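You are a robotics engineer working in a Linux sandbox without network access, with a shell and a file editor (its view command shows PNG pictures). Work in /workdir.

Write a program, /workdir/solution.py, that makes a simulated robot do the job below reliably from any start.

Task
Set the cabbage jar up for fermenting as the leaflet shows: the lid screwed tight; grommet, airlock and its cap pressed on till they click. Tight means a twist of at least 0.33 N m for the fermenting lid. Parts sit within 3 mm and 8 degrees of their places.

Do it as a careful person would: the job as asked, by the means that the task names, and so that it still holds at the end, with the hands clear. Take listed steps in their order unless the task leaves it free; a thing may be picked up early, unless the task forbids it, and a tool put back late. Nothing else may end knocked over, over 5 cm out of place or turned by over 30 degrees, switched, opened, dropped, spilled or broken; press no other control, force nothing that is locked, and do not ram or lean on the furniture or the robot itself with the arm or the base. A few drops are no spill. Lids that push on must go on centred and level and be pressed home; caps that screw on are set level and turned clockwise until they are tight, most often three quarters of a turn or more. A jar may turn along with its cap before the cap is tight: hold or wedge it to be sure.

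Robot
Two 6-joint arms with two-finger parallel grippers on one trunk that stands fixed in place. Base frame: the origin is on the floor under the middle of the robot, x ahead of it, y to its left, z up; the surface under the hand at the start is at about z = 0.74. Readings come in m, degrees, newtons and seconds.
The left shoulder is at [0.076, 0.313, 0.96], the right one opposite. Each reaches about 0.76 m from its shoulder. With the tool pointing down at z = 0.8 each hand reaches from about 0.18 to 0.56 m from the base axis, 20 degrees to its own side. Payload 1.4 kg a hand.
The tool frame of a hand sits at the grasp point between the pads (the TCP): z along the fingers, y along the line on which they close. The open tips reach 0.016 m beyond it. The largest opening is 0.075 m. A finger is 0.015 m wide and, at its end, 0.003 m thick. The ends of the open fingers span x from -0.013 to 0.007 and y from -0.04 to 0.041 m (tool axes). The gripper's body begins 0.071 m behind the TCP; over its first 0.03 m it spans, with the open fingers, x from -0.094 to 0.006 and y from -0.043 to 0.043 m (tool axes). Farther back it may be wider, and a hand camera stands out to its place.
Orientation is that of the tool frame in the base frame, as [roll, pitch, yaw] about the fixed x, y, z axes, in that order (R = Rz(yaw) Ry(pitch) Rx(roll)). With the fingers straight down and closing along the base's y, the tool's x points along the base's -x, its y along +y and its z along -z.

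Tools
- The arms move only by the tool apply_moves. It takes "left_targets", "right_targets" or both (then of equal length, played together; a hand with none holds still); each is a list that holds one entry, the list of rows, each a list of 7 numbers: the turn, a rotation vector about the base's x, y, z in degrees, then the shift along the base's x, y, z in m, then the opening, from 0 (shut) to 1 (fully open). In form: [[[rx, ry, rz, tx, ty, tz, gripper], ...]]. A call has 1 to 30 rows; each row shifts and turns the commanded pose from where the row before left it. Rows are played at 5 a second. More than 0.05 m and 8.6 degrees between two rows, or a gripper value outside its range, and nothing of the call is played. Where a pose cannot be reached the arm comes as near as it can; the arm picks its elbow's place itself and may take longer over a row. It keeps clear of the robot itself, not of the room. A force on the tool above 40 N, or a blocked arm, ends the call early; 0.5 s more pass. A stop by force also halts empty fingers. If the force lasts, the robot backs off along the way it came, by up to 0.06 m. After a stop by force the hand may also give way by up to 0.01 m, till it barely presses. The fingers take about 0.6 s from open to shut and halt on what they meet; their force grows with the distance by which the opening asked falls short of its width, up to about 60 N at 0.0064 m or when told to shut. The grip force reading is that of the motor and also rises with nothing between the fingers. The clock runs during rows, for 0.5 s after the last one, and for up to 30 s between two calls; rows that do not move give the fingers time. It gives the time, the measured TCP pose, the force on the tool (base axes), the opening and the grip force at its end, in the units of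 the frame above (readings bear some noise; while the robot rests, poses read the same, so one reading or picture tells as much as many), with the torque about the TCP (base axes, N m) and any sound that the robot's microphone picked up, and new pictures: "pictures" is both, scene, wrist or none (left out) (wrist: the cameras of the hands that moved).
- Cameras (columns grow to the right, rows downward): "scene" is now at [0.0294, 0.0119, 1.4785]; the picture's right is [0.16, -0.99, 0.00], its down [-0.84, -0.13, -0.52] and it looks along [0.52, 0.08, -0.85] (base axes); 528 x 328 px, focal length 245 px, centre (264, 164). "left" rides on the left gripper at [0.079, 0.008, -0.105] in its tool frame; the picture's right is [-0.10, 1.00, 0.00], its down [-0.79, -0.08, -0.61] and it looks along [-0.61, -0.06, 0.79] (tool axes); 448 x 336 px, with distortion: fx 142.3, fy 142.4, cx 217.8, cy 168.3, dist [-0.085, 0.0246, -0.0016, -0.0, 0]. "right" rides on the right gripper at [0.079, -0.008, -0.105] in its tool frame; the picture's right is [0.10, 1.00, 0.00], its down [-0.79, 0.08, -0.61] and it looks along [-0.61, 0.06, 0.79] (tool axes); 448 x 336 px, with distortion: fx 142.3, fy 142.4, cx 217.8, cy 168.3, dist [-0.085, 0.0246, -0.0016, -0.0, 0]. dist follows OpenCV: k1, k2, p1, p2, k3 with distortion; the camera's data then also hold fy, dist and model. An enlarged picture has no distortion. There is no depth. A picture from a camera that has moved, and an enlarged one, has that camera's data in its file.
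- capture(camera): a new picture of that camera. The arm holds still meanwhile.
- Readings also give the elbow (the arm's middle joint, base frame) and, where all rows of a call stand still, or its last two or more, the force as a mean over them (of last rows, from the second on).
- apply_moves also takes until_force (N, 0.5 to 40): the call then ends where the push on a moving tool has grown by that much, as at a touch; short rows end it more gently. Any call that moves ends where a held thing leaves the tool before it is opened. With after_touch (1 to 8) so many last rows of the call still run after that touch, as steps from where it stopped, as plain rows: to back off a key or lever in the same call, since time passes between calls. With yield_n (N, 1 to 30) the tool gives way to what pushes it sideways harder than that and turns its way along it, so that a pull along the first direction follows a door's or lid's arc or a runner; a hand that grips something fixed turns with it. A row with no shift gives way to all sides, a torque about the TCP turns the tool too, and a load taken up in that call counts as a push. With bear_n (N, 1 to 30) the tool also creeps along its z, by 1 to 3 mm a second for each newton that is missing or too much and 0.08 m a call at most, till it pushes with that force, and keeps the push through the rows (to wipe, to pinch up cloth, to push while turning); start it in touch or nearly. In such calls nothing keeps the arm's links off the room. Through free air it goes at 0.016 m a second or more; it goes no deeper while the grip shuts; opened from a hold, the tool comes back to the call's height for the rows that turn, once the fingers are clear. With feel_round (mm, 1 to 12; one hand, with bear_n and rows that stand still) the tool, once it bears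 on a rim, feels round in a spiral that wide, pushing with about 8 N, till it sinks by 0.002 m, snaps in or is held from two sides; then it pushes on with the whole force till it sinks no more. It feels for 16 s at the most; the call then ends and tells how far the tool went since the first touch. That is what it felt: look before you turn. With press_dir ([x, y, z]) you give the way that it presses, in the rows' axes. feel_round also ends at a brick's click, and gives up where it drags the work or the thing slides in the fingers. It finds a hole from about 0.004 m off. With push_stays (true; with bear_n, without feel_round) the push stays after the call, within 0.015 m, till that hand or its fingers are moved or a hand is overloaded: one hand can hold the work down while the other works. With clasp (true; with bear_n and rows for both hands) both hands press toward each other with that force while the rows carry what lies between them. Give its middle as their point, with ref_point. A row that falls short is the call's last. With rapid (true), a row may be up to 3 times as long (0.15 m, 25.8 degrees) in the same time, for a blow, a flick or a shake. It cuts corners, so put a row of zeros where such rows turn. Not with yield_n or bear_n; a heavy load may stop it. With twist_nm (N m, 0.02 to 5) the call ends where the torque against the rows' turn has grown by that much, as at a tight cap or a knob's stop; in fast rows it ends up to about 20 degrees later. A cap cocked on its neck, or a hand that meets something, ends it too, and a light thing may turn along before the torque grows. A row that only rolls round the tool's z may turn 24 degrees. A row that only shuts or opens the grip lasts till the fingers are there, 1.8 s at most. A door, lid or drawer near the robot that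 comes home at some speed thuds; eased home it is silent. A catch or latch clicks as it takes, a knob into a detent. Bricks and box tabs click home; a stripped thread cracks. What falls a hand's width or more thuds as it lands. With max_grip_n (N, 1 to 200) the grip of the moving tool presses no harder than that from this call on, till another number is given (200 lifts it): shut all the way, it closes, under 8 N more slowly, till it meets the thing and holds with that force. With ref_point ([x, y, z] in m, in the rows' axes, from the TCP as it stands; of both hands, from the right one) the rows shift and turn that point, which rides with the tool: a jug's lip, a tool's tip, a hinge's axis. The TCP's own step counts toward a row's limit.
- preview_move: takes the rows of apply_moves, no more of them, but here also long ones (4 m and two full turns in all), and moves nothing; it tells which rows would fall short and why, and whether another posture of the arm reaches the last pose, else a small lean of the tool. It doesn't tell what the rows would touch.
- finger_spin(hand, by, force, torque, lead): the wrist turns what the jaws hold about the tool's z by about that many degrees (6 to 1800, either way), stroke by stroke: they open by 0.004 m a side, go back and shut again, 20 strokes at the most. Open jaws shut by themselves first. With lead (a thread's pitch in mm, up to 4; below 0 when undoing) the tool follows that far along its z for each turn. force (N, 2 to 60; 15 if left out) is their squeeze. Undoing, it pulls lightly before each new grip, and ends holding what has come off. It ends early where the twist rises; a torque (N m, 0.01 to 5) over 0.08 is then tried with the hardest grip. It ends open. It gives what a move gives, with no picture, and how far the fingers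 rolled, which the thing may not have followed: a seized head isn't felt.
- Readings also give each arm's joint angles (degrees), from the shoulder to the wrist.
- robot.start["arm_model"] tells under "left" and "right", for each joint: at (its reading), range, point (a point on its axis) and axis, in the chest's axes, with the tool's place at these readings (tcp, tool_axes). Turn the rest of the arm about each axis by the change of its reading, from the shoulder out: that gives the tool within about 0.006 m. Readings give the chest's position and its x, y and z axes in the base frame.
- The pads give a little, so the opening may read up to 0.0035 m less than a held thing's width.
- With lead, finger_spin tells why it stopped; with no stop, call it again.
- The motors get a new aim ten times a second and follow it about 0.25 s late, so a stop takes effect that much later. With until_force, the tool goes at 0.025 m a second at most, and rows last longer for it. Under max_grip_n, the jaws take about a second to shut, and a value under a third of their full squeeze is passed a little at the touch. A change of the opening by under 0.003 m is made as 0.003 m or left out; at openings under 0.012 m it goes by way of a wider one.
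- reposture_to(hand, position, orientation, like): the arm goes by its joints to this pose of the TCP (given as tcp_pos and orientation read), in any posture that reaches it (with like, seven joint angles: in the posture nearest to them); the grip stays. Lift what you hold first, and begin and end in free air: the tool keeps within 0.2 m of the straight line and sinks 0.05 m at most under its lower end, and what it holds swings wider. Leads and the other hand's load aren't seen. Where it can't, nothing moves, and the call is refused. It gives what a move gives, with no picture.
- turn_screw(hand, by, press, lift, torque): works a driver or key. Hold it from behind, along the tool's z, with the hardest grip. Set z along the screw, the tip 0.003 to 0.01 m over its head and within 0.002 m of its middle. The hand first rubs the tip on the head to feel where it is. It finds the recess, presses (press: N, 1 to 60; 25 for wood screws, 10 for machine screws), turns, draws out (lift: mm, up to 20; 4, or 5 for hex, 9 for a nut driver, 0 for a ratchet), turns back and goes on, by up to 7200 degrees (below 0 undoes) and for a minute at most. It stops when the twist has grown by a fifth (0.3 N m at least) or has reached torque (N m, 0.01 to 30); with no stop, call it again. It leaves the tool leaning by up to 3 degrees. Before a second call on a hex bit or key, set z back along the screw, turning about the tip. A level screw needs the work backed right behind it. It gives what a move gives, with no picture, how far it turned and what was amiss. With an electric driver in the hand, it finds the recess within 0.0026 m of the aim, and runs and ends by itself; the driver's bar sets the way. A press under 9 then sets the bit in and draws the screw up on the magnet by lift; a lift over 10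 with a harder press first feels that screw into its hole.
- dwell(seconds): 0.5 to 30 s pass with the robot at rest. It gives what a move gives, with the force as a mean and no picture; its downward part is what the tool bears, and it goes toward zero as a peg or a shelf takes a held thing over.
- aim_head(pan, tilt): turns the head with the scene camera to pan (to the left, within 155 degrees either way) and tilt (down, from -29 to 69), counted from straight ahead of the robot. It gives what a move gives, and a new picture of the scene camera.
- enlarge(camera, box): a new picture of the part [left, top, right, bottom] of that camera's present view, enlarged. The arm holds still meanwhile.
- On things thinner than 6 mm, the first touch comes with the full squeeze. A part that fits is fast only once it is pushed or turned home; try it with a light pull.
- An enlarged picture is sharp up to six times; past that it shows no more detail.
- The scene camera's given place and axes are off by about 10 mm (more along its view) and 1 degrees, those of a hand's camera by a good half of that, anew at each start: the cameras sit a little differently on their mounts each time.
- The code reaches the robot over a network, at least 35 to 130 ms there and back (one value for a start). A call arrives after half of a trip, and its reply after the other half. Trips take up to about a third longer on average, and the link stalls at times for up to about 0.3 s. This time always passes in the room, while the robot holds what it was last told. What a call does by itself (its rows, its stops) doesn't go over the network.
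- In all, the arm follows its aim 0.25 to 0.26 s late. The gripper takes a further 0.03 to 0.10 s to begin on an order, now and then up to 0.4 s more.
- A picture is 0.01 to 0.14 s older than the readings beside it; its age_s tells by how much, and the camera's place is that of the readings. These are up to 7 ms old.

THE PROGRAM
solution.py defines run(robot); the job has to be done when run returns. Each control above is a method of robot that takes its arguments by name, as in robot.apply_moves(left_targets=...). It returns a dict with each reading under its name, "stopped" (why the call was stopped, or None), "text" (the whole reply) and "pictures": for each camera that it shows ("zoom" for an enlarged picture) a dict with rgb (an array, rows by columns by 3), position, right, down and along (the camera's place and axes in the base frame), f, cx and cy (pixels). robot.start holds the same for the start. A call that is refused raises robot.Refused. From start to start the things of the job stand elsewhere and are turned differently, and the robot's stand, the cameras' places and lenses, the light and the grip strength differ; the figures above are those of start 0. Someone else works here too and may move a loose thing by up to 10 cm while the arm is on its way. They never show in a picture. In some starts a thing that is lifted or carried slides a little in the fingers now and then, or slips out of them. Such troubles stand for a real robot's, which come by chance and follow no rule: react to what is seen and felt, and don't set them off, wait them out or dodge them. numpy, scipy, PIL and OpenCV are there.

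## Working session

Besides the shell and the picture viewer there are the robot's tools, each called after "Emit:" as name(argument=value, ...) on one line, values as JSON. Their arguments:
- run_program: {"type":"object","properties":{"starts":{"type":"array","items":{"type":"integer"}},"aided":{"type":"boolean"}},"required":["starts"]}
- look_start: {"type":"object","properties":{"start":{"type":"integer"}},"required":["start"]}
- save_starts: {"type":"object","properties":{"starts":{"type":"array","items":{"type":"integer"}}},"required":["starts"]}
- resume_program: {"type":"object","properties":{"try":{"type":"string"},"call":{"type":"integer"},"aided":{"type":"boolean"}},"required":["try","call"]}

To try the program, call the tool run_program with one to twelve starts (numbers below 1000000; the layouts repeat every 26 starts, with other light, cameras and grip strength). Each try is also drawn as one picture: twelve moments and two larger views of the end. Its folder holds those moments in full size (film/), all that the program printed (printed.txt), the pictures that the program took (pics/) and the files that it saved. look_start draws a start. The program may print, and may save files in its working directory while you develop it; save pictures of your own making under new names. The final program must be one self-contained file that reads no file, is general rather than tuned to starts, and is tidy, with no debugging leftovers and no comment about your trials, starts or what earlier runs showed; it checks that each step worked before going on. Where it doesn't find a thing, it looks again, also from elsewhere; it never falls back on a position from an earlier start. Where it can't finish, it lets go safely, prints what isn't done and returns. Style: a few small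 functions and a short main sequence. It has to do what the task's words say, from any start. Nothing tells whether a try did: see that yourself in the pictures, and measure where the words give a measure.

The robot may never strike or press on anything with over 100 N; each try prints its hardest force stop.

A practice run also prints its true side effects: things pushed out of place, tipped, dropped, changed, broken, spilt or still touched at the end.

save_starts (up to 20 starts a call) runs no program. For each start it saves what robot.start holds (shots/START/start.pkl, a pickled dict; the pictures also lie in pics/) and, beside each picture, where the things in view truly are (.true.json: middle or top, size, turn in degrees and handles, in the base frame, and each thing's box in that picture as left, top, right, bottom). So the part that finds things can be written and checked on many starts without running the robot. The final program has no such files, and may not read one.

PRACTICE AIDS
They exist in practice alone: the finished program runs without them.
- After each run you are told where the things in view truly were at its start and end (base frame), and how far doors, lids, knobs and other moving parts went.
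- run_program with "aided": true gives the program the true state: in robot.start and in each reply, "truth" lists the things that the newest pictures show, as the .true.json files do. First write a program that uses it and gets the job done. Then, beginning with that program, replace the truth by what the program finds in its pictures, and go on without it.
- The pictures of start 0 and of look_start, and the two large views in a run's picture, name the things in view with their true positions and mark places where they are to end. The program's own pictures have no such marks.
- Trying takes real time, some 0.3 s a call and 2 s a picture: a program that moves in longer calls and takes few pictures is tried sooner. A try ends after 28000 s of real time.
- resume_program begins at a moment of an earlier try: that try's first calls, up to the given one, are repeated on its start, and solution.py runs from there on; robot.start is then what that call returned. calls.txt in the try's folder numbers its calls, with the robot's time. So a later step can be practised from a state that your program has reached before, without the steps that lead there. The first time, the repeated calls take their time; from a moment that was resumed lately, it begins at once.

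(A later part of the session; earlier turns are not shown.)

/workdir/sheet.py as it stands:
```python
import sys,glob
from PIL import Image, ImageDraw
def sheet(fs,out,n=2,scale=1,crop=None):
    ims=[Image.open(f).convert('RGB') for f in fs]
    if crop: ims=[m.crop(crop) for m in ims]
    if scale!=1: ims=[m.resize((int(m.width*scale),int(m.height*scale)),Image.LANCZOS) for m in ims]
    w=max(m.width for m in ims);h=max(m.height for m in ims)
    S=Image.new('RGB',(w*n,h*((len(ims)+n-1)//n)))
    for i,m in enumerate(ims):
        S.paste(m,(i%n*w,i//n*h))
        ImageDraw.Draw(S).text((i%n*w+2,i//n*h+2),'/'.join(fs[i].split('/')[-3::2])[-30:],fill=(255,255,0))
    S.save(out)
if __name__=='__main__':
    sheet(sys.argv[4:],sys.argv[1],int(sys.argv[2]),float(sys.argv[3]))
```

View /workdir/pics/a.png

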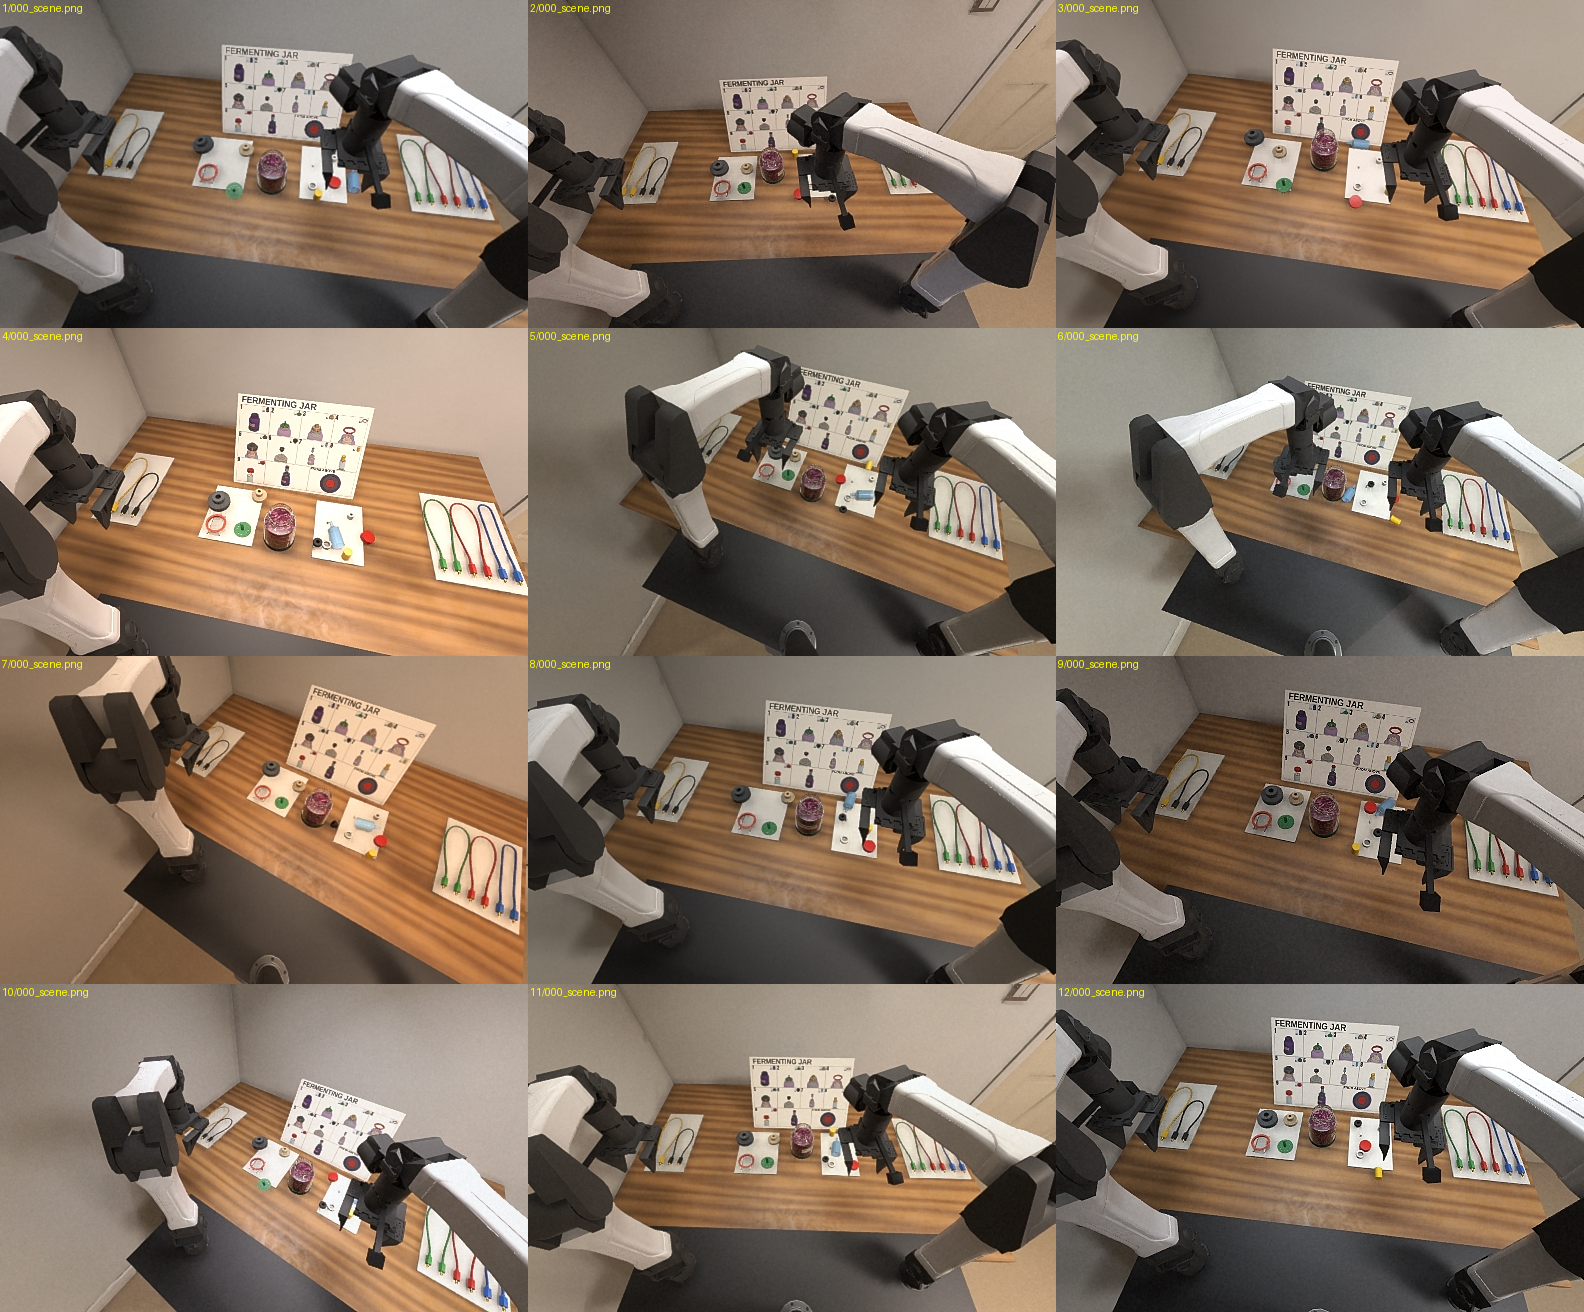

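```bash
cd /workdir; cat > kin.py <<'E'
import numpy as np
from scipy.spatial.transform import Rotation as Rot
def rotv(v): return Rot.from_rotvec(v).as_matrix()
class Kin:
    def __init__(s,start,side):
        m=start['arm_model'][side]; k=[0,1,3,4,5,6]
        C=np.array(start['chest axes']).T; o=np.array(start['chest position'])
        s.q0=np.radians(m['at'])[k]; s.lim=np.radians(m['range'])[k]
        s.pt=np.array(m['point'])[k]@C.T+o; s.ax=np.array(m['axis'])[k]@C.T
        s.ax/=np.linalg.norm(s.ax,axis=1)[:,None]
        s.p0=C@m['tcp']+o; s.R0=Rot.from_matrix(C@np.array(m['tool_axes']).T).as_matrix()
    def fk(s,q):
        R=np.eye(3);t=np.zeros(3);A=[];P=[]
        Rs=rotv(s.ax*(q-s.q0)[:,None])
        for i in range(6):
            A.append(R@s.ax[i]);P.append(R@s.pt[i]+t)
            t=t+R@(s.pt[i]-Rs[i]@s.pt[i]);R=R@Rs[i]
        p=R@s.p0+t;A=np.array(A);P=np.array(P)
        return p,R@s.R0,np.vstack([np.cross(A,p-P).T,A.T]),P
    def ik(s,p,R,q=None):
        q=s.q0.copy() if q is None else q.copy()
        for i in range(60):
            p1,R1,J,_=s.fk(q)
            e=np.r_[p-p1,0.2*Rot.from_matrix(R@R1.T).as_rotvec()];J[3:]*=0.2
            if np.linalg.norm(e)<2e-4: return q
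            d=np.linalg.solve(J.T@J+1e-4*np.eye(6),J.T@e)
            q=np.clip(q+d/max(1,abs(d).max()/0.4),s.lim[:,0],s.lim[:,1])
        return None
E
python - <<'E'
import pickle,numpy as np
from kin import *
np.set_printoptions(precision=4,suppress=True,linewidth=200)
st=pickle.load(open('shots/0/start.pkl','rb'))
print(st['text'])
print({k:(v if k!='rgb' else v.shape) for k,v in st['pictures']['left'].items()})
D=np.diag([-1.,1,-1])
for side in('left','right'):
    K=Kin(st,side)
    p,R,J,P=K.fk(np.radians([0,0,90,0,90,0]));print(p,R,P,J[3:].T,sep='\n')
    for s in (1,2,5):
        s2=pickle.load(open(f'shots/{s}/start.pkl','rb'))
        print(K.fk(np.radians(s2[side+'_joint angles'])[[0,1,3,4,5,6]])[0]-s2[side+'_tcp_pos'])
K=Kin(st,'left')
for tilt in (0,10,20,30,45,60,90):
  for yaw in (0,60,100):
    out=[]
    for z in (0.76,0.8,0.85,0.9,0.95,1.0,1.05):
        R=rotv([0,-np.radians(tilt),0])@rotv([0,0,np.radians(yaw)])@D
        ok=[r for r in np.arange(0.15,0.8,0.01) if K.ik(np.array([0.06+r,0.3,z]),R) is not None]
        out.append('%.2f-%.2f'%(min(ok),max(ok)) if ok else '-')
    print(tilt,yaw,out)
E
```

```text
t: 0.0
left_tcp_pos: [0.2406, 0.4857, 1.0276]
left_orientation: [179.0, -0.7, -179.2]
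left_contact_force: [-0.1, 0.7, -0.3]
left_wrist_torque: [-0.01, -0.01, -0.03]
left_width: 0.0749
left_finger_force: 0.0
left_joint angles: [-38.9, 5.1, 0.0, 88.5, 86.3, 91.2, -38.1]
left_elbow: [0.094, 0.327, 1.2231]
right_tcp_pos: [0.2789, -0.4327, 1.0001]
right_orientation: [179.0, -1.0, 179.2]
right_contact_force: [-0.7, -1.0, 0.8]
right_wrist_torque: [0.02, -0.05, 0.0]
right_width: 0.0749
right_finger_force: 0.0
right_joint angles: [-27.2, 6.2, 0.0, 93.7, 81.4, 89.5, -26.4]
right_elbow: [0.1029, -0.3221, 1.2219]
chest position: [0.0001, 0.0002, 0.96]
chest axes: [[1.0, 0.0004, 0.0], [-0.0004, 1.0, 0.0], [0.0, 0.0, 1.0]]
head pan, tilt: [9.0, 58.5]
{'position': array([0.1615, 0.4904, 1.1325]), 'right': array([0.0817, 0.9965, 0.0156]), 'down': array([ 0.7964, -0.0746,  0.6002]), 'along': array([ 0.5993, -0.0366, -0.7997]), 'f': 142.3, 'cx': 217.8, 'cy': 168.3, 'fy': 142.4, 'dist': array([-0.085 ,  0.0246, -0.0016, -0.    ,  0.    ]), 'model': 'radial', 'age_s': 0.038, 'rgb': (336, 448, 3)}
[0.5652 0.3003 1.24  ]
[[-0.0001 -0.0003  1.    ]
 [-0.0001  1.      0.0003]
 [-1.     -0.0001 -0.0001]]
[[0.06   0.3002 0.9191]
 [0.08   0.3002 0.96  ]
 [0.08   0.3002 1.224 ]
 [0.325  0.3003 1.2839]
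 [0.3989 0.3003 1.3235]
 [0.4342 0.3004 1.284 ]]
[[ 0.      0.     -1.    ]
 [-0.0003  1.      0.    ]
 [-0.0003  1.     -0.    ]
 [-0.0003  1.     -0.    ]
 [ 0.0001  0.      1.    ]
 [-1.     -0.0003  0.0001]]
[-0.0002  0.     -0.0002]
[-0.0002  0.0002 -0.0001]
[ 0.0002  0.0002 -0.0004]
[ 0.5655 -0.2996  1.2399]
[[-0.0002 -0.0003  1.    ]
 [ 0.0001  1.      0.0003]
 [-1.      0.0001 -0.0002]]
[[ 0.0602 -0.2998  0.9191]
 [ 0.0802 -0.2997  0.96  ]
 [ 0.0802 -0.2997  1.224 ]
 [ 0.3252 -0.2996  1.284 ]
 [ 0.3993 -0.2996  1.3235]
 [ 0.4346 -0.2996  1.284 ]]
[[ 0.      0.      1.    ]
 [-0.0004  1.      0.    ]
 [-0.0004  1.      0.    ]
 [-0.0004  1.      0.    ]
 [-0.0001  0.     -1.    ]
 [ 1.      0.0004 -0.0002]]
[ 0.0003  0.0002 -0.0002]
[-0.0003 -0.     -0.0004]
[-0.0002  0.0006  0.0001]
0 0 ['0.15-0.49', '0.15-0.48', '0.15-0.47', '0.15-0.45', '0.15-0.41', '0.15-0.35', '-']
0 60 ['0.15-0.51', '0.15-0.50', '0.15-0.49', '0.15-0.47', '0.15-0.43', '0.15-0.37', '-']
0 100 ['0.15-0.54', '0.15-0.53', '0.15-0.52', '0.15-0.50', '0.15-0.46', '0.15-0.40', '-']
10 0 ['0.15-0.53', '0.15-0.52', '0.15-0.51', '0.15-0.50', '0.15-0.47', '0.15-0.43', '0.15-0.36']
10 60 ['0.15-0.55', '0.15-0.54', '0.15-0.53', '0.15-0.52', '0.15-0.49', '0.15-0.45', '0.16-0.38']
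10 100 ['0.15-0.58', '0.15-0.57', '0.15-0.56', '0.15-0.55', '0.15-0.53', '0.15-0.49', '0.18-0.42']
20 0 ['0.15-0.57', '0.15-0.57', '0.15-0.56', '0.15-0.54', '0.15-0.52', '0.15-0.49', '0.15-0.44']
20 60 ['0.16-0.59', '0.15-0.59', '0.15-0.58', '0.15-0.56', '0.15-0.54', '0.15-0.51', '0.15-0.47']
20 100 ['0.19-0.62', '0.16-0.62', '0.15-0.61', '0.15-0.59', '0.15-0.57', '0.15-0.55', '0.15-0.51']
30 0 ['0.19-0.61', '0.15-0.61', '0.15-0.60', '0.15-0.58', '0.15-0.56', '0.15-0.54', '0.15-0.50']
30 60 ['0.20-0.63', '0.18-0.63', '0.15-0.62', '0.15-0.61', '0.15-0.59', '0.15-0.56', '0.15-0.53']
30 100 ['0.23-0.66', '0.21-0.65', '0.15-0.65', '0.15-0.64', '0.15-0.62', '0.15-0.60', '0.15-0.56']
45 0 ['0.25-0.67', '0.24-0.67', '0.15-0.66', '0.15-0.65', '0.15-0.63', '0.15-0.61', '0.15-0.58']
45 60 ['0.26-0.68', '0.25-0.68', '0.21-0.68', '0.15-0.67', '0.15-0.65', '0.15-0.63', '0.15-0.60']
45 100 ['0.27-0.70', '0.28-0.71', '0.26-0.70', '0.15-0.69', '0.15-0.68', '0.15-0.66', '0.15-0.64']
60 0 ['0.32-0.72', '0.30-0.72', '0.28-0.72', '0.18-0.71', '0.16-0.70', '0.15-0.68', '0.15-0.65']
60 60 ['0.34-0.72', '0.30-0.73', '0.30-0.73', '0.15-0.72', '0.15-0.71', '0.15-0.70', '0.15-0.67']
60 100 ['0.38-0.73', '0.34-0.74', '0.32-0.74', '0.15-0.74', '0.15-0.73', '0.15-0.72', '0.16-0.70']
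90 0 ['0.58-0.75', '0.57-0.76', '0.53-0.77', '0.47-0.77', '0.34-0.77', '0.24-0.76', '0.22-0.75']
90 60 ['0.59-0.74', '0.57-0.75', '0.55-0.76', '0.50-0.77', '0.40-0.77', '0.32-0.77', '0.22-0.76']
90 100 ['0.15-0.73', '0.15-0.74', '0.15-0.76', '0.15-0.77', '0.15-0.77', '0.34-0.77', '0.28-0.76']
```

```bash
cd /workdir; cat runs/001_start0/pics/006_zoom.json; cat runs/001_start0/calls.txt; cat > lib.py <<'E'
import numpy as np, time, pickle
from kin import *
np.set_printoptions(precision=4,suppress=True,linewidth=200)
DOWN=np.diag([-1.,1,-1])
def rv(R): return Rot.from_matrix(R).as_rotvec()
def rz(d): return rotv([0,0,np.radians(d)])
def ry(d): return rotv([0,np.radians(d),0])
def rx(d): return rotv([np.radians(d),0,0])
class Arm:
    def __init__(s,robot,side):
        s.robot=robot;s.side=side;s.take(robot.start);s.cp,s.cR=s.p.copy(),s.R.copy();s.g=1.
    def take(s,r):
        s.r=r;s.p=np.array(r[s.side+'_tcp_pos']);s.R=Rot.from_euler('xyz',r[s.side+'_orientation'],degrees=True).as_matrix()
        s.f=np.array(r[s.side+'_contact_force']);s.w=r[s.side+'_width'];s.q=np.array(r[s.side+'_joint angles'])
    def rows(s,rows,**k):
        r=s.robot.apply_moves(**{s.side+'_targets':[[list(map(float,x)) for x in rows]]},**k);s.take(r);return r
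    def go(s,p,R=None,g=None,step=0.03,hold=1,**k):
        R=s.cR if R is None else R
        if g is not None:s.g=g
        d=np.array(p)-s.cp;w=np.degrees(rv(R@s.cR.T))
        n=int(max(1,np.ceil(np.linalg.norm(d)/step),np.ceil(np.linalg.norm(w)/7)))
        rows=[[*w/n,*d/n,s.g]]*n+[[0]*6+[s.g]]*hold
        for i in range(0,len(rows),30): r=s.rows(rows[i:i+30],**k)
        s.cp,s.cR=np.array(p,float),R
        return r
    def show(s,tag=''):
        print(tag,s.side,'p',s.p,'err mm',(1000*(s.p-s.cp)).round(1),'rot',np.degrees(rv(s.R@s.cR.T)).round(1),'f',s.f,'w',s.w,'q',s.q,'stop',s.r['stopped'])
def project(c,P):
    d=np.atleast_2d(P)-c['position'];z=d@c['along'];x=d@c['right']/z;y=d@c['down']/z
    if 'dist' in c:
        k=c['dist'];r2=x*x+y*y;m=1+k[0]*r2+k[1]*r2*r2
        x,y=x*m+2*k[2]*x*y,y*m+k[2]*(r2+2*y*y)
    return np.c_[c['cx']+c['f']*x,c['cy']+c.get('fy',c['f'])*y]
def zoom(robot,name,P,size,cam=None):
    c=cam or robot.capture(camera=name)['pictures'][name]
    u=project(c,P)[0];z=(np.array(P)-c['position'])@c['along'];h=size/2*c['f']/z;H,W=c['rgb'].shape[:2]
    b=[max(0,u[0]-h*W/H),max(0,u[1]-h),min(W,u[0]+h*W/H),min(H,u[1]+h)]
    return robot.enlarge(camera=name,box=[int(round(v)) for v in b])
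def truth(r): return {t['name']:t for t in r.get('truth',[])}
E
cat > solution.py <<'E'
from lib import *
def run(robot):
    T=truth(robot.start);L=Arm(robot,'left');R=Arm(robot,'right')
    t0=time.time()
    for a,names in((L,['sealing ring','press disc','stoneware weight','fermenting lid']),(R,['airlock cap','airlock body','rubber grommet','airlock float'])):
        for n in names:
            P=np.array(T[n]['centre']);d=P[:2]-[0.06,0.3 if a is L else -0.3];az=np.degrees(np.arctan2(d[1],d[0]))
            for tilt,off in((10,0.05),(30,0.05)):
                Rt=rz(az)@ry(-tilt)@DOWN
                p=P-Rt[:,2]*off+[0,0,0.01]-rz(az)@[0.01,0,0]
                if tilt==10: a.go(np.r_[p[:2],0.95],Rt,pictures='none')
                r=a.go(p,Rt,pictures='wrist');a.show(n)
                z=zoom(robot,a.side,P,0.1,r['pictures'][a.side]);print(z['text'],time.time()-t0)
            a.go(np.r_[p[:2],0.95],Rt,pictures='none')
        print(r['text']); print(r.keys())
        a.go([0.28,0.4 if a is L else -0.4,0.95],DOWN,pictures='none');a.show()
    for i in range(8):
        R.go(R.cp+[0.001,0,0],pictures='none');R.show('x+1')
    for i in range(8):
        R.go(R.cp+[-0.001,0,0],pictures='none');R.show('x-1')
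    for i in range(8):
        R.go(R.cp+[0,0.001,0],pictures='none');R.show('y+1')
    for i in range(8):
        R.go(R.cp+[0,-0.001,0],pictures='none');R.show('y-1')
    print(time.time()-t0)
E
```

```text
{"position": [0.0294, 0.0119, 1.4785], "right": [0.1558, -0.9878, 0.0], "down": [-0.8418, -0.1328, -0.5232], "along": [0.5168, 0.0815, -0.8522], "f": 1146.9, "cx": 470.2, "cy": 206.2, "age_s": 0.029}1 0.1 s enlarge
2 0.1 s enlarge
3 0.2 s enlarge
4 0.3 s enlarge
5 0.4 s enlarge
6 0.5 s enlarge
7 0.6 s enlarge
8 0.7 s enlarge
```

Emit:
run_program(starts=[0], aided=true)

```text
start 0: the program crashed; ended at 0 s after 0 calls; force stops 0; side effects: none; picture: runs/003_start0/film.png
truly, at the start (base frame, m): cabbage jar middle [0.425, 0.108, 0.811], turned 18.0 degrees; press disc middle [0.42, 0.219, 0.768], turned 166.0 degrees; stoneware weight middle [0.543, 0.213, 0.764], turned -166.0 degrees; sealing ring middle [0.447, 0.31, 0.76], turned -90.0 degrees; airlock float middle [0.504, 0.02, 0.758], turned 168.0 degrees; fermenting lid middle [0.552, 0.31, 0.766], turned -90.0 degrees; rubber grommet middle [0.56, -0.066, 0.759], turned -40.0 degrees; airlock body middle [0.401, -0.137, 0.765], turned -102.0 degrees; airlock cap middle [0.445, -0.037, 0.756], turned 62.0 degrees; red hose plug middle [0.438, -0.441, 0.756], turned 5.0 degrees; green hose plug middle [0.438, -0.401, 0.756], turned -15.0 degrees; red hose plug middle [0.438, -0.479, 0.756], turned -19.0 degrees; green hose plug middle [0.438, -0.363, 0.756], turned 10.0 degrees; black hose plug middle [0.438, 0.583, 0.756], turned -37.0 degrees; black hose plug middle [0.438, 0.621, 0.756], turned 36.0 degrees; long hose board middle [0.552, -0.46, 0.744], turned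 -90.0 degrees
truly, at the end (base frame, m): cabbage jar middle [0.425, 0.108, 0.811], turned 18.0 degrees; press disc middle [0.42, 0.219, 0.768], turned 166.0 degrees; stoneware weight middle [0.543, 0.213, 0.764], turned -166.0 degrees; sealing ring middle [0.447, 0.31, 0.76], turned -90.0 degrees; airlock float middle [0.504, 0.02, 0.758], turned 168.0 degrees; fermenting lid middle [0.552, 0.31, 0.766], turned -90.0 degrees; rubber grommet middle [0.56, -0.066, 0.759], turned -40.0 degrees; airlock body middle [0.401, -0.137, 0.765], turned -102.0 degrees; airlock cap middle [0.445, -0.037, 0.756], turned 62.0 degrees; red hose plug middle [0.438, -0.441, 0.756], turned 5.0 degrees; green hose plug middle [0.438, -0.401, 0.756], turned -15.0 degrees; red hose plug middle [0.438, -0.479, 0.756], turned -19.0 degrees; green hose plug middle [0.438, -0.363, 0.756], turned 10.0 degrees; black hose plug middle [0.438, 0.583, 0.756], turned -37.0 degrees; black hose plug middle [0.438, 0.621, 0.756], turned 36.0 degrees; long hose board middle [0.552, -0.46, 0.744], turned -90.0 degrees
Traceback (most recent call last):
  File "solution.py", line 1, in <module>
    from lib import *
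ModuleNotFoundError: No module named 'lib'
```

```bash
cd /workdir; cat runs/002_start0/printed.txt | cut -c1-260; ls runs/002_start0/pics | grep png | tr '\n' ' '
```

```text
cat: runs/002_start0/printed.txt: No such file or directory
ls: cannot access 'runs/002_start0/pics': No such file or directory
```

```bash
cd /workdir; mkdir -p exp; sed 1d solution.py > exp/e1.py; cat > mk.sh <<'E'
#!/bin/bash
cat "$@" | grep -v -E '^from (kin|lib|vis|ctl) import' > /workdir/solution.py
E
chmod +x mk.sh; ./mk.sh kin.py lib.py exp/e1.py
```

```text
(no output)
```

Emit:
run_program(starts=[0], aided=true)

```text
start 0: the program ran to its end; ended at 95 s after 82 calls; force stops 0; side effects: none; picture: runs/004_start0/film.png
truly, at the start (base frame, m): cabbage jar middle [0.425, 0.108, 0.811], turned 18.0 degrees; press disc middle [0.42, 0.219, 0.768], turned 166.0 degrees; stoneware weight middle [0.543, 0.213, 0.764], turned -166.0 degrees; sealing ring middle [0.447, 0.31, 0.76], turned -90.0 degrees; airlock float middle [0.504, 0.02, 0.758], turned 168.0 degrees; fermenting lid middle [0.552, 0.31, 0.766], turned -90.0 degrees; rubber grommet middle [0.56, -0.066, 0.759], turned -40.0 degrees; airlock body middle [0.401, -0.137, 0.765], turned -102.0 degrees; airlock cap middle [0.445, -0.037, 0.756], turned 62.0 degrees; red hose plug middle [0.438, -0.441, 0.756], turned 5.0 degrees; green hose plug middle [0.438, -0.401, 0.756], turned -15.0 degrees; red hose plug middle [0.438, -0.479, 0.756], turned -19.0 degrees; green hose plug middle [0.438, -0.363, 0.756], turned 10.0 degrees; black hose plug middle [0.438, 0.583, 0.756], turned -37.0 degrees; black hose plug middle [0.438, 0.621, 0.756], turned 36.0 degrees; long hose board middle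 [0.552, -0.46, 0.744], turned -90.0 degrees
truly, at the end (base frame, m): cabbage jar middle [0.425, 0.108, 0.811], turned 18.0 degrees; press disc middle [0.42, 0.219, 0.768], turned 166.0 degrees; stoneware weight middle [0.543, 0.213, 0.764], turned -166.0 degrees; sealing ring middle [0.447, 0.31, 0.76], turned -90.0 degrees; airlock float middle [0.504, 0.02, 0.758], turned 168.0 degrees; fermenting lid middle [0.552, 0.31, 0.766], turned -90.0 degrees; rubber grommet middle [0.56, -0.066, 0.759], turned -40.0 degrees; airlock body middle [0.401, -0.137, 0.765], turned -102.0 degrees; airlock cap middle [0.445, -0.037, 0.756], turned 62.0 degrees; green hose plug middle [0.438, -0.401, 0.756], turned -15.0 degrees; red hose plug middle [0.438, -0.441, 0.756], turned 5.0 degrees; green hose plug middle [0.438, -0.363, 0.756], turned 10.0 degrees; red hose plug middle [0.438, -0.479, 0.756], turned -19.0 degrees; black hose plug middle [0.438, 0.583, 0.756], turned -37.0 degrees; jar weight board middle [0.502, 0.27, 0.748], turned -90.0 degrees; long hose board middle [0.552, -0.46, 0.744], turned -90.0 degrees
rot [ 0.5 -4.9 -0.3] f [ 0.5 -0.3 -0.3] w 0.0749 q [-27.4  -5.5   0.  117.2  64.2  87.3 -27. ] stop None
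y+1 right p [ 0.2522 -0.4128  0.9447] err mm [-27.8 -15.8  -5.3] rot [ 0.5 -4.9 -0.2] f [ 0.6 -0.7 -0.5] w 0.0749 q [-27.3  -5.5   0.  117.2  64.2  87.3 -27. ] stop None
y+1 right p [ 0.2522 -0.4127  0.9447] err mm [-27.8 -16.7  -5.3] rot [ 0.5 -4.9 -0.2] f [ 1.  -1.  -0.3] w 0.0749 q [-27.3  -5.5   0.  117.2  64.2  87.3 -27. ] stop None
y+1 right p [ 0.2522 -0.4127  0.9447] err mm [-27.8 -17.7  -5.3] rot [ 0.5 -4.9 -0.2] f [ 0.4 -0.9  0.5] w 0.0749 q [-27.3  -5.5   0.  117.2  64.2  87.3 -27. ] stop None
y+1 right p [ 0.2529 -0.4118  0.9448] err mm [-27.1 -17.8  -5.2] rot [ 0.5 -4.9  0. ] f [ 1.2 -0.7  0.3] w 0.0749 q [-27.   -5.5   0.  117.2  64.2  87.3 -26.9] stop None
y+1 right p [ 0.2531 -0.4111  0.9448] err mm [-26.9 -18.1  -5.2] rot [ 0.5 -4.9  0.2] f [ 1.3 -1.5  0.4] w 0.0749 q [-26.8  -5.5   0.  117.3  64.2  87.3 -26.9] stop None
y+1 right p [ 0.2535 -0.4103  0.9452] err mm [-26.5 -18.3  -4.8] rot [ 0.5 -5.   0.3] f [ 2.  -0.4  0.2] w 0.0749 q [-26.6  -5.7   0.  117.3  64.2  87.3 -26.8] stop None
y-1 right p [ 0.2534 -0.4104  0.9452] err mm [-26.6 -17.4  -4.8] rot [ 0.5 -5.   0.3] f [0.7 0.  0. ] w 0.0749 q [-26.6  -5.7   0.  117.3  64.2  87.3 -26.8] stop None
y-1 right p [ 0.2533 -0.4107  0.9452] err mm [-26.7 -16.7  -4.8] rot [ 0.5 -5.   0.3] f [ 1.1 -0.5 -0.3] w 0.0749 q [-26.7  -5.7   0.  117.3  64.2  87.3 -26.9] stop None
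y-1 right p [ 0.2533 -0.4107  0.9452] err mm [-26.7 -15.7  -4.8] rot [ 0.5 -5.   0.3] f [ 1.  -0.5  1. ] w 0.0749 q [-26.7  -5.7   0.  117.3  64.2  87.3 -26.9] stop None
y-1 right p [ 0.253  -0.411   0.9452] err mm [-27.  -15.   -4.8] rot [ 0.5 -5.   0.2] f [ 0.6 -0.8  0.6] w 0.0749 q [-26.8  -5.7   0.  117.2  64.2  87.3 -26.9] stop None
y-1 right p [ 0.2529 -0.4113  0.9452] err mm [-27.1 -14.3  -4.8] rot [ 0.5 -5.   0.1] f [ 1.   0.6 -0.1] w 0.0749 q [-26.9  -5.7   0.  117.2  64.2  87.3 -26.9] stop None
y-1 right p [ 0.2528 -0.4114  0.9452] err mm [-27.2 -13.4  -4.8] rot [ 0.5 -5.   0.1] f [ 1.   1.1 -0.2] w 0.0749 q [-26.9  -5.7   0.  117.2  64.2  87.3 -26.9] stop None
y-1 right p [ 0.2528 -0.4114  0.9452] err mm [-27.2 -12.4  -4.8] rot [ 0.5 -5.   0.1] f [-0.2  0.1 -0.6] w 0.0749 q [-26.9  -5.7   0.  117.2  64.2  87.3 -26.9] stop None
y-1 right p [ 0.2522 -0.4129  0.9453] err mm [-27.8 -12.9  -4.7] rot [ 0.5 -5.  -0.3] f [ 1.3  0.6 -0.2] w 0.0749 q [-27.3  -5.7   0.  117.2  64.2  87.3 -26.9] stop None
71.67339873313904
```

```bash
cd /workdir; D=$(ls -d runs/* | tail -1); echo $D; cat $D/printed.txt | cut -c1-260; ls $D/pics | grep png | tr '\n' ' '
```

```text
runs/004_start0
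sealing ring left p [0.4311 0.3114 0.829 ] err mm [2.8 1.9 9.8] rot [ 0.1 -0.6 -0.3] f [0.3 0.2 0.3] w 0.0749 q [ -1.7  28.8   0.  102.8  37.8  90.   -0.5] stop None
4.27 times; it has an f, cx and cy of its own 3.1610631942749023
sealing ring left p [0.4083 0.3108 0.8064] err mm [-3.7  1.7 -6.9] rot [ 0.1  2.6 -0.2] f [ 1.5 -0.5 -0.8] w 0.0749 q [ -1.7  16.2   0.  130.9   5.5  89.9  -0.5] stop None
4.29 times; it has an f, cx and cy of its own 4.554397821426392
press disc left p [0.4035 0.2232 0.8362] err mm [1.7 0.1 9. ] rot [-0.2 -0.5 -0.5] f [ 0.6 -0.3  1.3] w 0.0749 q [ 12.6  24.5   0.  107.6  37.4  89.8  -0.7] stop None
4.33 times; it has an f, cx and cy of its own 8.532910823822021
press disc left p [0.3842 0.2279 0.8151] err mm [-1.7  1.2 -6.2] rot [ 0.4  2.1 -0.5] f [ 2.  -0.1 -1.6] w 0.0749 q [ 12.4  11.5   0.  134.8   5.8  89.5  -0.7] stop None
4.23 times; it has an f, cx and cy of its own 10.276781797409058
stoneware weight left p [0.5255 0.2136 0.8289] err mm [ 0.9 -2.7  5.7] rot [-0.1 -0.1 -0.7] f [ 1.7 -0.2  0.2] w 0.0749 q [10.5 51.8  0.  63.3 54.8 89.8 -0.4] stop None
4.28 times; it has an f, cx and cy of its own 14.414279460906982
stoneware weight left p [0.5034 0.2179 0.8041] err mm [ -5.2  -1.3 -13.2] rot [ 0.4  2.7 -0.7] f [ 2.4 -1.3  0.4] w 0.0749 q [ 10.4  34.6   0.  102.8  15.4  89.7  -0.4] stop None
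4.24 times; it has an f, cx and cy of its own 16.05805015563965
fermenting lid left p [0.5341 0.3075 0.8294] err mm [ 0.8 -2.1  4.2] rot [ 0.1  0.1 -0.5] f [ 1.5  0.4 -0.4] w 0.0749 q [-0.9 52.2  0.  62.5 55.4 90.  -0.2] stop None
4.28 times; it has an f, cx and cy of its own 20.120625257492065
fermenting lid left p [0.512  0.3072 0.8055] err mm [ -5.   -2.1 -13.8] rot [ 0.   2.7 -0.4] f [ 2.9 -1.1 -0.7] w 0.0749 q [ -0.9  34.5   0.  102.5  15.7  90.   -0.2] stop None
4.19 times; it has an f, cx and cy of its own 21.724676609039307
t: 26.4
left_tcp_pos: [0.512, 0.3072, 0.8055]
left_orientation: [179.9, 27.3, -179.3]
left_contact_force: [2.9, -1.1, -0.7]
left_wrist_torque: [0.0, 0.06, -0.02]
left_width: 0.0749
left_finger_force: 0.0
left_joint angles: [-0.9, 34.5, 0.0, 102.5, 15.7, 90.0, -0.2]
left_elbow: [0.23, 0.3031, 1.177]
right_tcp_pos: [0.2788, -0.4327, 1.0001]
right_orientation: [178.9, -1.0, 179.2]
right_contact_force: [0.1, 0.3, 0.5]
right_wrist_torque: [0.0, -0.01, -0.01]
right_width: 0.0749
right_finger_force: 0.1
right_joint angles: [-27.2, 6.2, 0.0, 93.7, 81.5, 89.5, -26.4]
right_elbow: [0.1029, -0.3221, 1.2219]
left joints allow a turn about the tool's z of: [120.0, -120.0]
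chest position: [0.0001, 0.0002, 0.96]
chest axes: [[1.0, 0.0, 0.0], [0.0, 1.0, 0.0], [0.0, 0.0, 1.0]]
head pan, tilt: [9.0, 58.5]
dict_keys(['stopped', 'text', 't', 'left_tcp_pos', 'left_orientation', 'left_contact_force', 'left_wrist_torque', 'left_width', 'left_finger_force', 'left_joint angles', 'left_elbow', 'right_tcp_pos', 'right_orientation', 'right_contact_force', 'right_wrist_to
 left p [0.2896 0.3984 0.9459] err mm [ 9.6 -1.6 -4.1] rot [-0.4 -0.7  0.8] f [2.6 1.3 0.9] w 0.0749 q [-20.2   4.2   0.  107.9  67.4  89.4 -19.5] stop None
airlock cap right p [ 0.4302 -0.0462  0.8268] err mm [ 0.6  1.3 11.6] rot [ 1.  -0.1  0.7] f [ 0.6 -0.8  0.3] w 0.0749 q [34.2 45.1  0.  76.  48.2 89.1 -0.7] stop None
4.39 times; it has an f, cx and cy of its own 28.72271966934204
airlock cap right p [ 0.4102 -0.06    0.7974] err mm [ -5.9  -3.3 -11.9] rot [-1.1  2.7  0.8] f [ 2.   1.  -0.4] w 0.0749 q [ 34.1  30.9   0.  110.9  11.2  89.   -0.6] stop None
4.29 times; it has an f, cx and cy of its own 30.614487886428833
airlock body right p [ 0.383  -0.1416  0.8332] err mm [-1.1  3.5  9. ] rot [ 0.7 -0.2  1. ] f [0.7 1.2 2.1] w 0.0749 q [ 25.9  26.3   0.  105.6  37.6  89.3  -0.5] stop None
4.33 times; it has an f, cx and cy of its own 34.78577470779419
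airlock body right p [ 0.3624 -0.1517  0.8099] err mm [-7.   0.4 -8.4] rot [-0.6  2.7  1.2] f [ 2.3  1.7 -0.9] w 0.0749 q [ 25.7  13.6   0.  133.5   5.6  89.   -0.6] stop None
4.29 times; it has an f, cx and cy of its own 36.48974609375
rubber grommet right p [ 0.506  -0.0855  0.8179] err mm [-37.1 -11.6  -0.3] rot [ 2.1 -2.8  1. ] f [2.  1.6 1.1] w 0.0749 q [25.5 54.6  0.  60.8 51.2 89.2 -0.4] stop None
4.89 times; it has an f, cx and cy of its own 40.97395992279053
rubber grommet right p [ 0.4854 -0.0955  0.7946] err mm [-42.9 -14.7 -17.7] rot [ 0.9 -0.6  1.1] f [ 3.7  1.6 -1.1] w 0.0749 q [ 25.4  37.5   0.  101.6  10.   89.1  -0.3] stop None
5.05 times; it has an f, cx and cy of its own 42.712196588516235
airlock float right p [ 0.4552 -0.0055  0.8252] err mm [-33.6 -14.6   8. ] rot [ 2.8 -3.3  0.8] f [1.4 0.  1. ] w 0.0749 q [36.6 52.5  0.  63.2 50.1 89.7  0.1] stop None
4.89 times; it has an f, cx and cy of its own 46.57800054550171
airlock float right p [ 0.4356 -0.0193  0.7954] err mm [-40.  -18.8 -15.9] rot [ 1.1 -0.6  0.8] f [ 2.1  1.3 -0.3] w 0.0749 q [ 36.6  36.8   0.  102.8   9.3  89.6   0.2] stop None
5.04 times; it has an f, cx and cy of its own 48.09215807914734
t: 58.3
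left_tcp_pos: [0.2893, 0.3983, 0.9461]
left_orientation: [-179.6, 0.6, -179.4]
left_contact_force: [2.2, 0.3, 0.8]
left_wrist_torque: [-0.01, -0.03, 0.03]
left_width: 0.0749
left_finger_force: 0.0
left_joint angles: [-20.2, 4.2, 0.0, 107.9, 67.4, 89.4, -19.6]
left_elbow: [0.097, 0.3141, 1.223]
right_tcp_pos: [0.4356, -0.0193, 0.7954]
right_orientation: [179.4, 31.1, -143.7]
right_contact_force: [2.1, 1.3, -0.3]
right_wrist_torque: [-0.03, 0.07, 0.02]
right_width: 0.0749
right_finger_force: 0.1
right_joint angles: [36.6, 36.8, 0.0, 102.8, 9.3, 89.6, 0.2]
right_elbow: [0.2029, -0.194, 1.1711]
right joints allow a turn about the tool's z of: [120.0, -120.0]
chest position: [0.0001, 0.0002, 0.96]
chest axes: [[1.0, 0.0, 0.0], [0.0, 1.0, 0.0], [0.0, 0.0, 1.0]]
head pan, tilt: [9.0, 58.5]
dict_keys(['stopped', 'text', 't', 'left_tcp_pos', 'left_orientation', 'left_contact_force', 'left_wrist_torque', 'left_width', 'left_finger_force', 'left_joint angles', 'left_elbow', 'right_tcp_pos', 'right_orientation', 'right_contact_force', 'right_wrist_to
 right p [ 0.2493 -0.4124  0.9473] err mm [-30.7 -12.4  -2.7] rot [ 0.1 -5.8 -0.7] f [-0.9  0.6  0. ] w 0.0749 q [-27.6  -7.2   0.  118.   64.   87.3 -26.7] stop None
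x+1 right p [ 0.249  -0.4122  0.9457] err mm [-32.  -12.2  -4.3] rot [ 0.3 -5.4 -0.4] f [-0.7  0.2 -0.7] w 0.0749 q [-27.6  -6.8   0.  118.   64.1  87.3 -27. ] stop None
x+1 right p [ 0.2491 -0.4119  0.9453] err mm [-32.9 -11.9  -4.7] rot [ 0.3 -5.3 -0.4] f [-0.9  0.7 -0.4] w 0.0749 q [-27.5  -6.7   0.  118.   64.1  87.3 -27. ] stop None
x+1 right p [ 0.2491 -0.4122  0.9444] err mm [-33.9 -12.2  -5.6] rot [ 0.5 -5.  -0.4] f [-2.   1.4 -0.1] w 0.0749 q [-27.5  -6.4   0.  118.   64.1  87.3 -27. ] stop None
x+1 right p [ 0.2502 -0.4122  0.9449] err mm [-33.8 -12.2  -5.1] rot [ 0.4 -5.1 -0.3] f [-1.6  1.3 -0.5] w 0.0749 q [-27.4  -6.3   0.  117.8  64.1  87.3 -27. ] stop None
x+1 right p [ 0.2507 -0.4123  0.9447] err mm [-34.3 -12.3  -5.3] rot [ 0.5 -5.  -0.3] f [-0.6  0.3 -0.8] w 0.0749 q [-27.3  -6.    0.  117.7  64.1  87.3 -27. ] stop None
x+1 right p [ 0.2515 -0.4127  0.9451] err mm [-34.5 -12.7  -4.9] rot [ 0.4 -5.1 -0.2] f [-1.8  0.3 -1.1] w 0.0749 q [-27.3  -5.9   0.  117.4  64.1  87.3 -27. ] stop None
x+1 right p [ 0.2516 -0.4126  0.9447] err mm [-35.4 -12.6  -5.3] rot [ 0.5 -5.  -0.2] f [-1.5 -0.3 -1.1] w 0.0749 q [-27.3  -5.8   0.  117.4  64.1  87.3 -27. ] stop None
x+1 right p [ 0.253  -0.4132  0.9445] err mm [-35.  -13.2  -5.5] rot [ 0.5 -4.9 -0.2] f [-1.7  0.4 -0.1] w 0.0749 q [-27.3  -5.4   0.  117.2  64.1  87.3 -27. ] stop None
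x-1 right p [ 0.253  -0.4132  0.9445] err mm [-34.  -13.2  -5.5] rot [ 0.5 -4.9 -0.2] f [-1.6  0.2 -1.2] w 0.0749 q [-27.3  -5.4   0.  117.2  64.1  87.3 -27. ] stop None
x-1 right p [ 0.2529 -0.4132  0.9445] err mm [-33.1 -13.2  -5.5] rot [ 0.5 -4.9 -0.2] f [-1.3  0.8 -0.7] w 0.0749 q [-27.3  -5.5   0.  117.2  64.1  87.3 -27. ] stop None
x-1 right p [ 0.2528 -0.4134  0.9445] err mm [-32.2 -13.4  -5.5] rot [ 0.5 -4.9 -0.3] f [-1.3  0.2 -0.9] w 0.0749 q [-27.3  -5.5   0.  117.2  64.1  87.3 -27. ] stop None
x-1 right p [ 0.2528 -0.4134  0.9445] err mm [-31.2 -13.4  -5.5] rot [ 0.5 -4.9 -0.3] f [-0.2  0.8 -1. ] w 0.0749 q [-27.3  -5.5   0.  117.2  64.1  87.3 -27. ] stop None
x-1 right p [ 0.2526 -0.4136  0.9445] err mm [-30.4 -13.6  -5.5] rot [ 0.5 -5.  -0.3] f [-0.5  0.2 -0.9] w 0.0749 q [-27.4  -5.5   0.  117.2  64.1  87.3 -27. ] stop None
x-1 right p [ 0.2525 -0.4138  0.9446] err mm [-29.5 -13.8  -5.4] rot [ 0.5 -5.  -0.4] f [0.4 0.6 0.6] w 0.0749 q [-27.5  -5.5   0.  117.2  64.1  87.3 -27. ] stop None
x-1 right p [ 0.2524 -0.4136  0.9446] err mm [-28.6 -13.6  -5.4] rot [ 0.5 -4.9 -0.4] f [-0.4  0.3 -0.6] w 0.0749 q [-27.5  -5.5   0.  117.2  64.1  87.3 -27. ] stop None
x-1 right p [ 0.2522 -0.4136  0.9447] err mm [-27.8 -13.6  -5.3] rot [ 0.5 -4.9 -0.4] f [ 0.9 -0.6  0.3] w 0.0749 q [-27.5  -5.5   0.  117.2  64.1  87.3 -27. ] stop None
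y+1 right p [ 0.2522 -0.4133  0.9447] err mm [-27.8 -14.3  -5.3] rot [ 0.5 -4.9 -0.4] f [ 0.9 -0.3  0.6] w 0.0749 q [-27.5  -5.5   0.  117.2  64.2  87.3 -27. ] stop None
y+1 right p [ 0.252  -0.4132  0.9447] err mm [-28.  -15.2  -5.3] rot [ 0.5 -4.9 -0.3] f [ 0.5 -0.3 -0.3] w 0.0749 q [-27.4  -5.5   0.  117.2  64.2  87.3 -27. ] stop None
y+1 right p [ 0.2522 -0.4128  0.9447] err mm [-27.8 -15.8  -5.3] rot [ 0.5 -4.9 -0.2] f [ 0.6 -0.7 -0.5] w 0.0749 q [-27.3  -5.5   0.  117.2  64.2  87.3 -27. ] stop None
y+1 right p [ 0.2522 -0.4127  0.9447] err mm [-27.8 -16.7  -5.3] rot [ 0.5 -4.9 -0.2] f [ 1.  -1.  -0.3] w 0.0749 q [-27.3  -5.5   0.  117.2  64.2  87.3 -27. ] stop None
y+1 right p [ 0.2522 -0.4127  0.9447] err mm [-27.8 -17.7  -5.3] rot [ 0.5 -4.9 -0.2] f [ 0.4 -0.9  0.5] w 0.0749 q [-27.3  -5.5   0.  117.2  64.2  87.3 -27. ] stop None
y+1 right p [ 0.2529 -0.4118  0.9448] err mm [-27.1 -17.8  -5.2] rot [ 0.5 -4.9  0. ] f [ 1.2 -0.7  0.3] w 0.0749 q [-27.   -5.5   0.  117.2  64.2  87.3 -26.9] stop None
y+1 right p [ 0.2531 -0.4111  0.9448] err mm [-26.9 -18.1  -5.2] rot [ 0.5 -4.9  0.2] f [ 1.3 -1.5  0.4] w 0.0749 q [-26.8  -5.5   0.  117.3  64.2  87.3 -26.9] stop None
y+1 right p [ 0.2535 -0.4103  0.9452] err mm [-26.5 -18.3  -4.8] rot [ 0.5 -5.   0.3] f [ 2.  -0.4  0.2] w 0.0749 q [-26.6  -5.7   0.  117.3  64.2  87.3 -26.8] stop None
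y-1 right p [ 0.2534 -0.4104  0.9452] err mm [-26.6 -17.4  -4.8] rot [ 0.5 -5.   0.3] f [0.7 0.  0. ] w 0.0749 q [-26.6  -5.7   0.  117.3  64.2  87.3 -26.8] stop None
y-1 right p [ 0.2533 -0.4107  0.9452] err mm [-26.7 -16.7  -4.8] rot [ 0.5 -5.   0.3] f [ 1.1 -0.5 -0.3] w 0.0749 q [-26.7  -5.7   0.  117.3  64.2  87.3 -26.9] stop None
y-1 right p [ 0.2533 -0.4107  0.9452] err mm [-26.7 -15.7  -4.8] rot [ 0.5 -5.   0.3] f [ 1.  -0.5  1. ] w 0.0749 q [-26.7  -5.7   0.  117.3  64.2  87.3 -26.9] stop None
y-1 right p [ 0.253  -0.411   0.9452] err mm [-27.  -15.   -4.8] rot [ 0.5 -5.   0.2] f [ 0.6 -0.8  0.6] w 0.0749 q [-26.8  -5.7   0.  117.2  64.2  87.3 -26.9] stop None
y-1 right p [ 0.2529 -0.4113  0.9452] err mm [-27.1 -14.3  -4.8] rot [ 0.5 -5.   0.1] f [ 1.   0.6 -0.1] w 0.0749 q [-26.9  -5.7   0.  117.2  64.2  87.3 -26.9] stop None
y-1 right p [ 0.2528 -0.4114  0.9452] err mm [-27.2 -13.4  -4.8] rot [ 0.5 -5.   0.1] f [ 1.   1.1 -0.2] w 0.0749 q [-26.9  -5.7   0.  117.2  64.2  87.3 -26.9] stop None
y-1 right p [ 0.2528 -0.4114  0.9452] err mm [-27.2 -12.4  -4.8] rot [ 0.5 -5.   0.1] f [-0.2  0.1 -0.6] w 0.0749 q [-26.9  -5.7   0.  117.2  64.2  87.3 -26.9] stop None
y-1 right p [ 0.2522 -0.4129  0.9453] err mm [-27.8 -12.9  -4.7] rot [ 0.5 -5.  -0.3] f [ 1.3  0.6 -0.2] w 0.0749 q [-27.3  -5.7   0.  117.2  64.2  87.3 -26.9] stop None
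71.67339873313904
000_left.png 000_right.png 000_scene.png 002_left.png 003_zoom.png 004_left.png 006_zoom.png 009_left.png 011_zoom.png 012_left.png 013_zoom.png 017_left.png 018_zoom.png 019_left.png 020_zoom.png 024_left.png 025_zoom.png 026_left.png 027_zoom.png 033_right.png 034_zoom.png 035_right.png 036_zoom.png 040_right.png 041_zoom.png 042_right.png 043_zoom.png 047_right.png 048_zoom.png 049_right.png 051_zoom.png 054_right.png 056_zoom.png 057_right.png 058_zoom.png 
```

```bash
cd /workdir; D=runs/004_start0/pics; python sheet.py pics/a.png 3 1 $D/002_left.png $D/{003,006,011,013,018,020,025,027}_zoom.png;  python sheet.py pics/b.png 3 1 $D/033_right.png $D/{034,036,041,043,048,051,056,058}_zoom.png; cat $D/002_left.json $D/003_zoom.json
```

```text
{"position": [0.3328, 0.3169, 0.9164], "right": [0.0729, 0.9971, 0.0204], "down": [0.6633, -0.0636, 0.7457], "along": [0.7448, -0.0408, -0.666], "f": 142.3, "cx": 217.8, "cy": 168.3, "fy": 142.4, "dist": [-0.085, 0.0246, -0.0016, -0.0, 0], "model": "radial", "age_s": 0.049}{"position": [0.3329, 0.317, 0.9162], "right": [0.073, 0.9971, 0.0206], "down": [0.6615, -0.064, 0.7473], "along": [0.7465, -0.041, -0.6642], "f": 607.7, "cx": 229.6, "cy": 299.3, "age_s": 0.039}
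```

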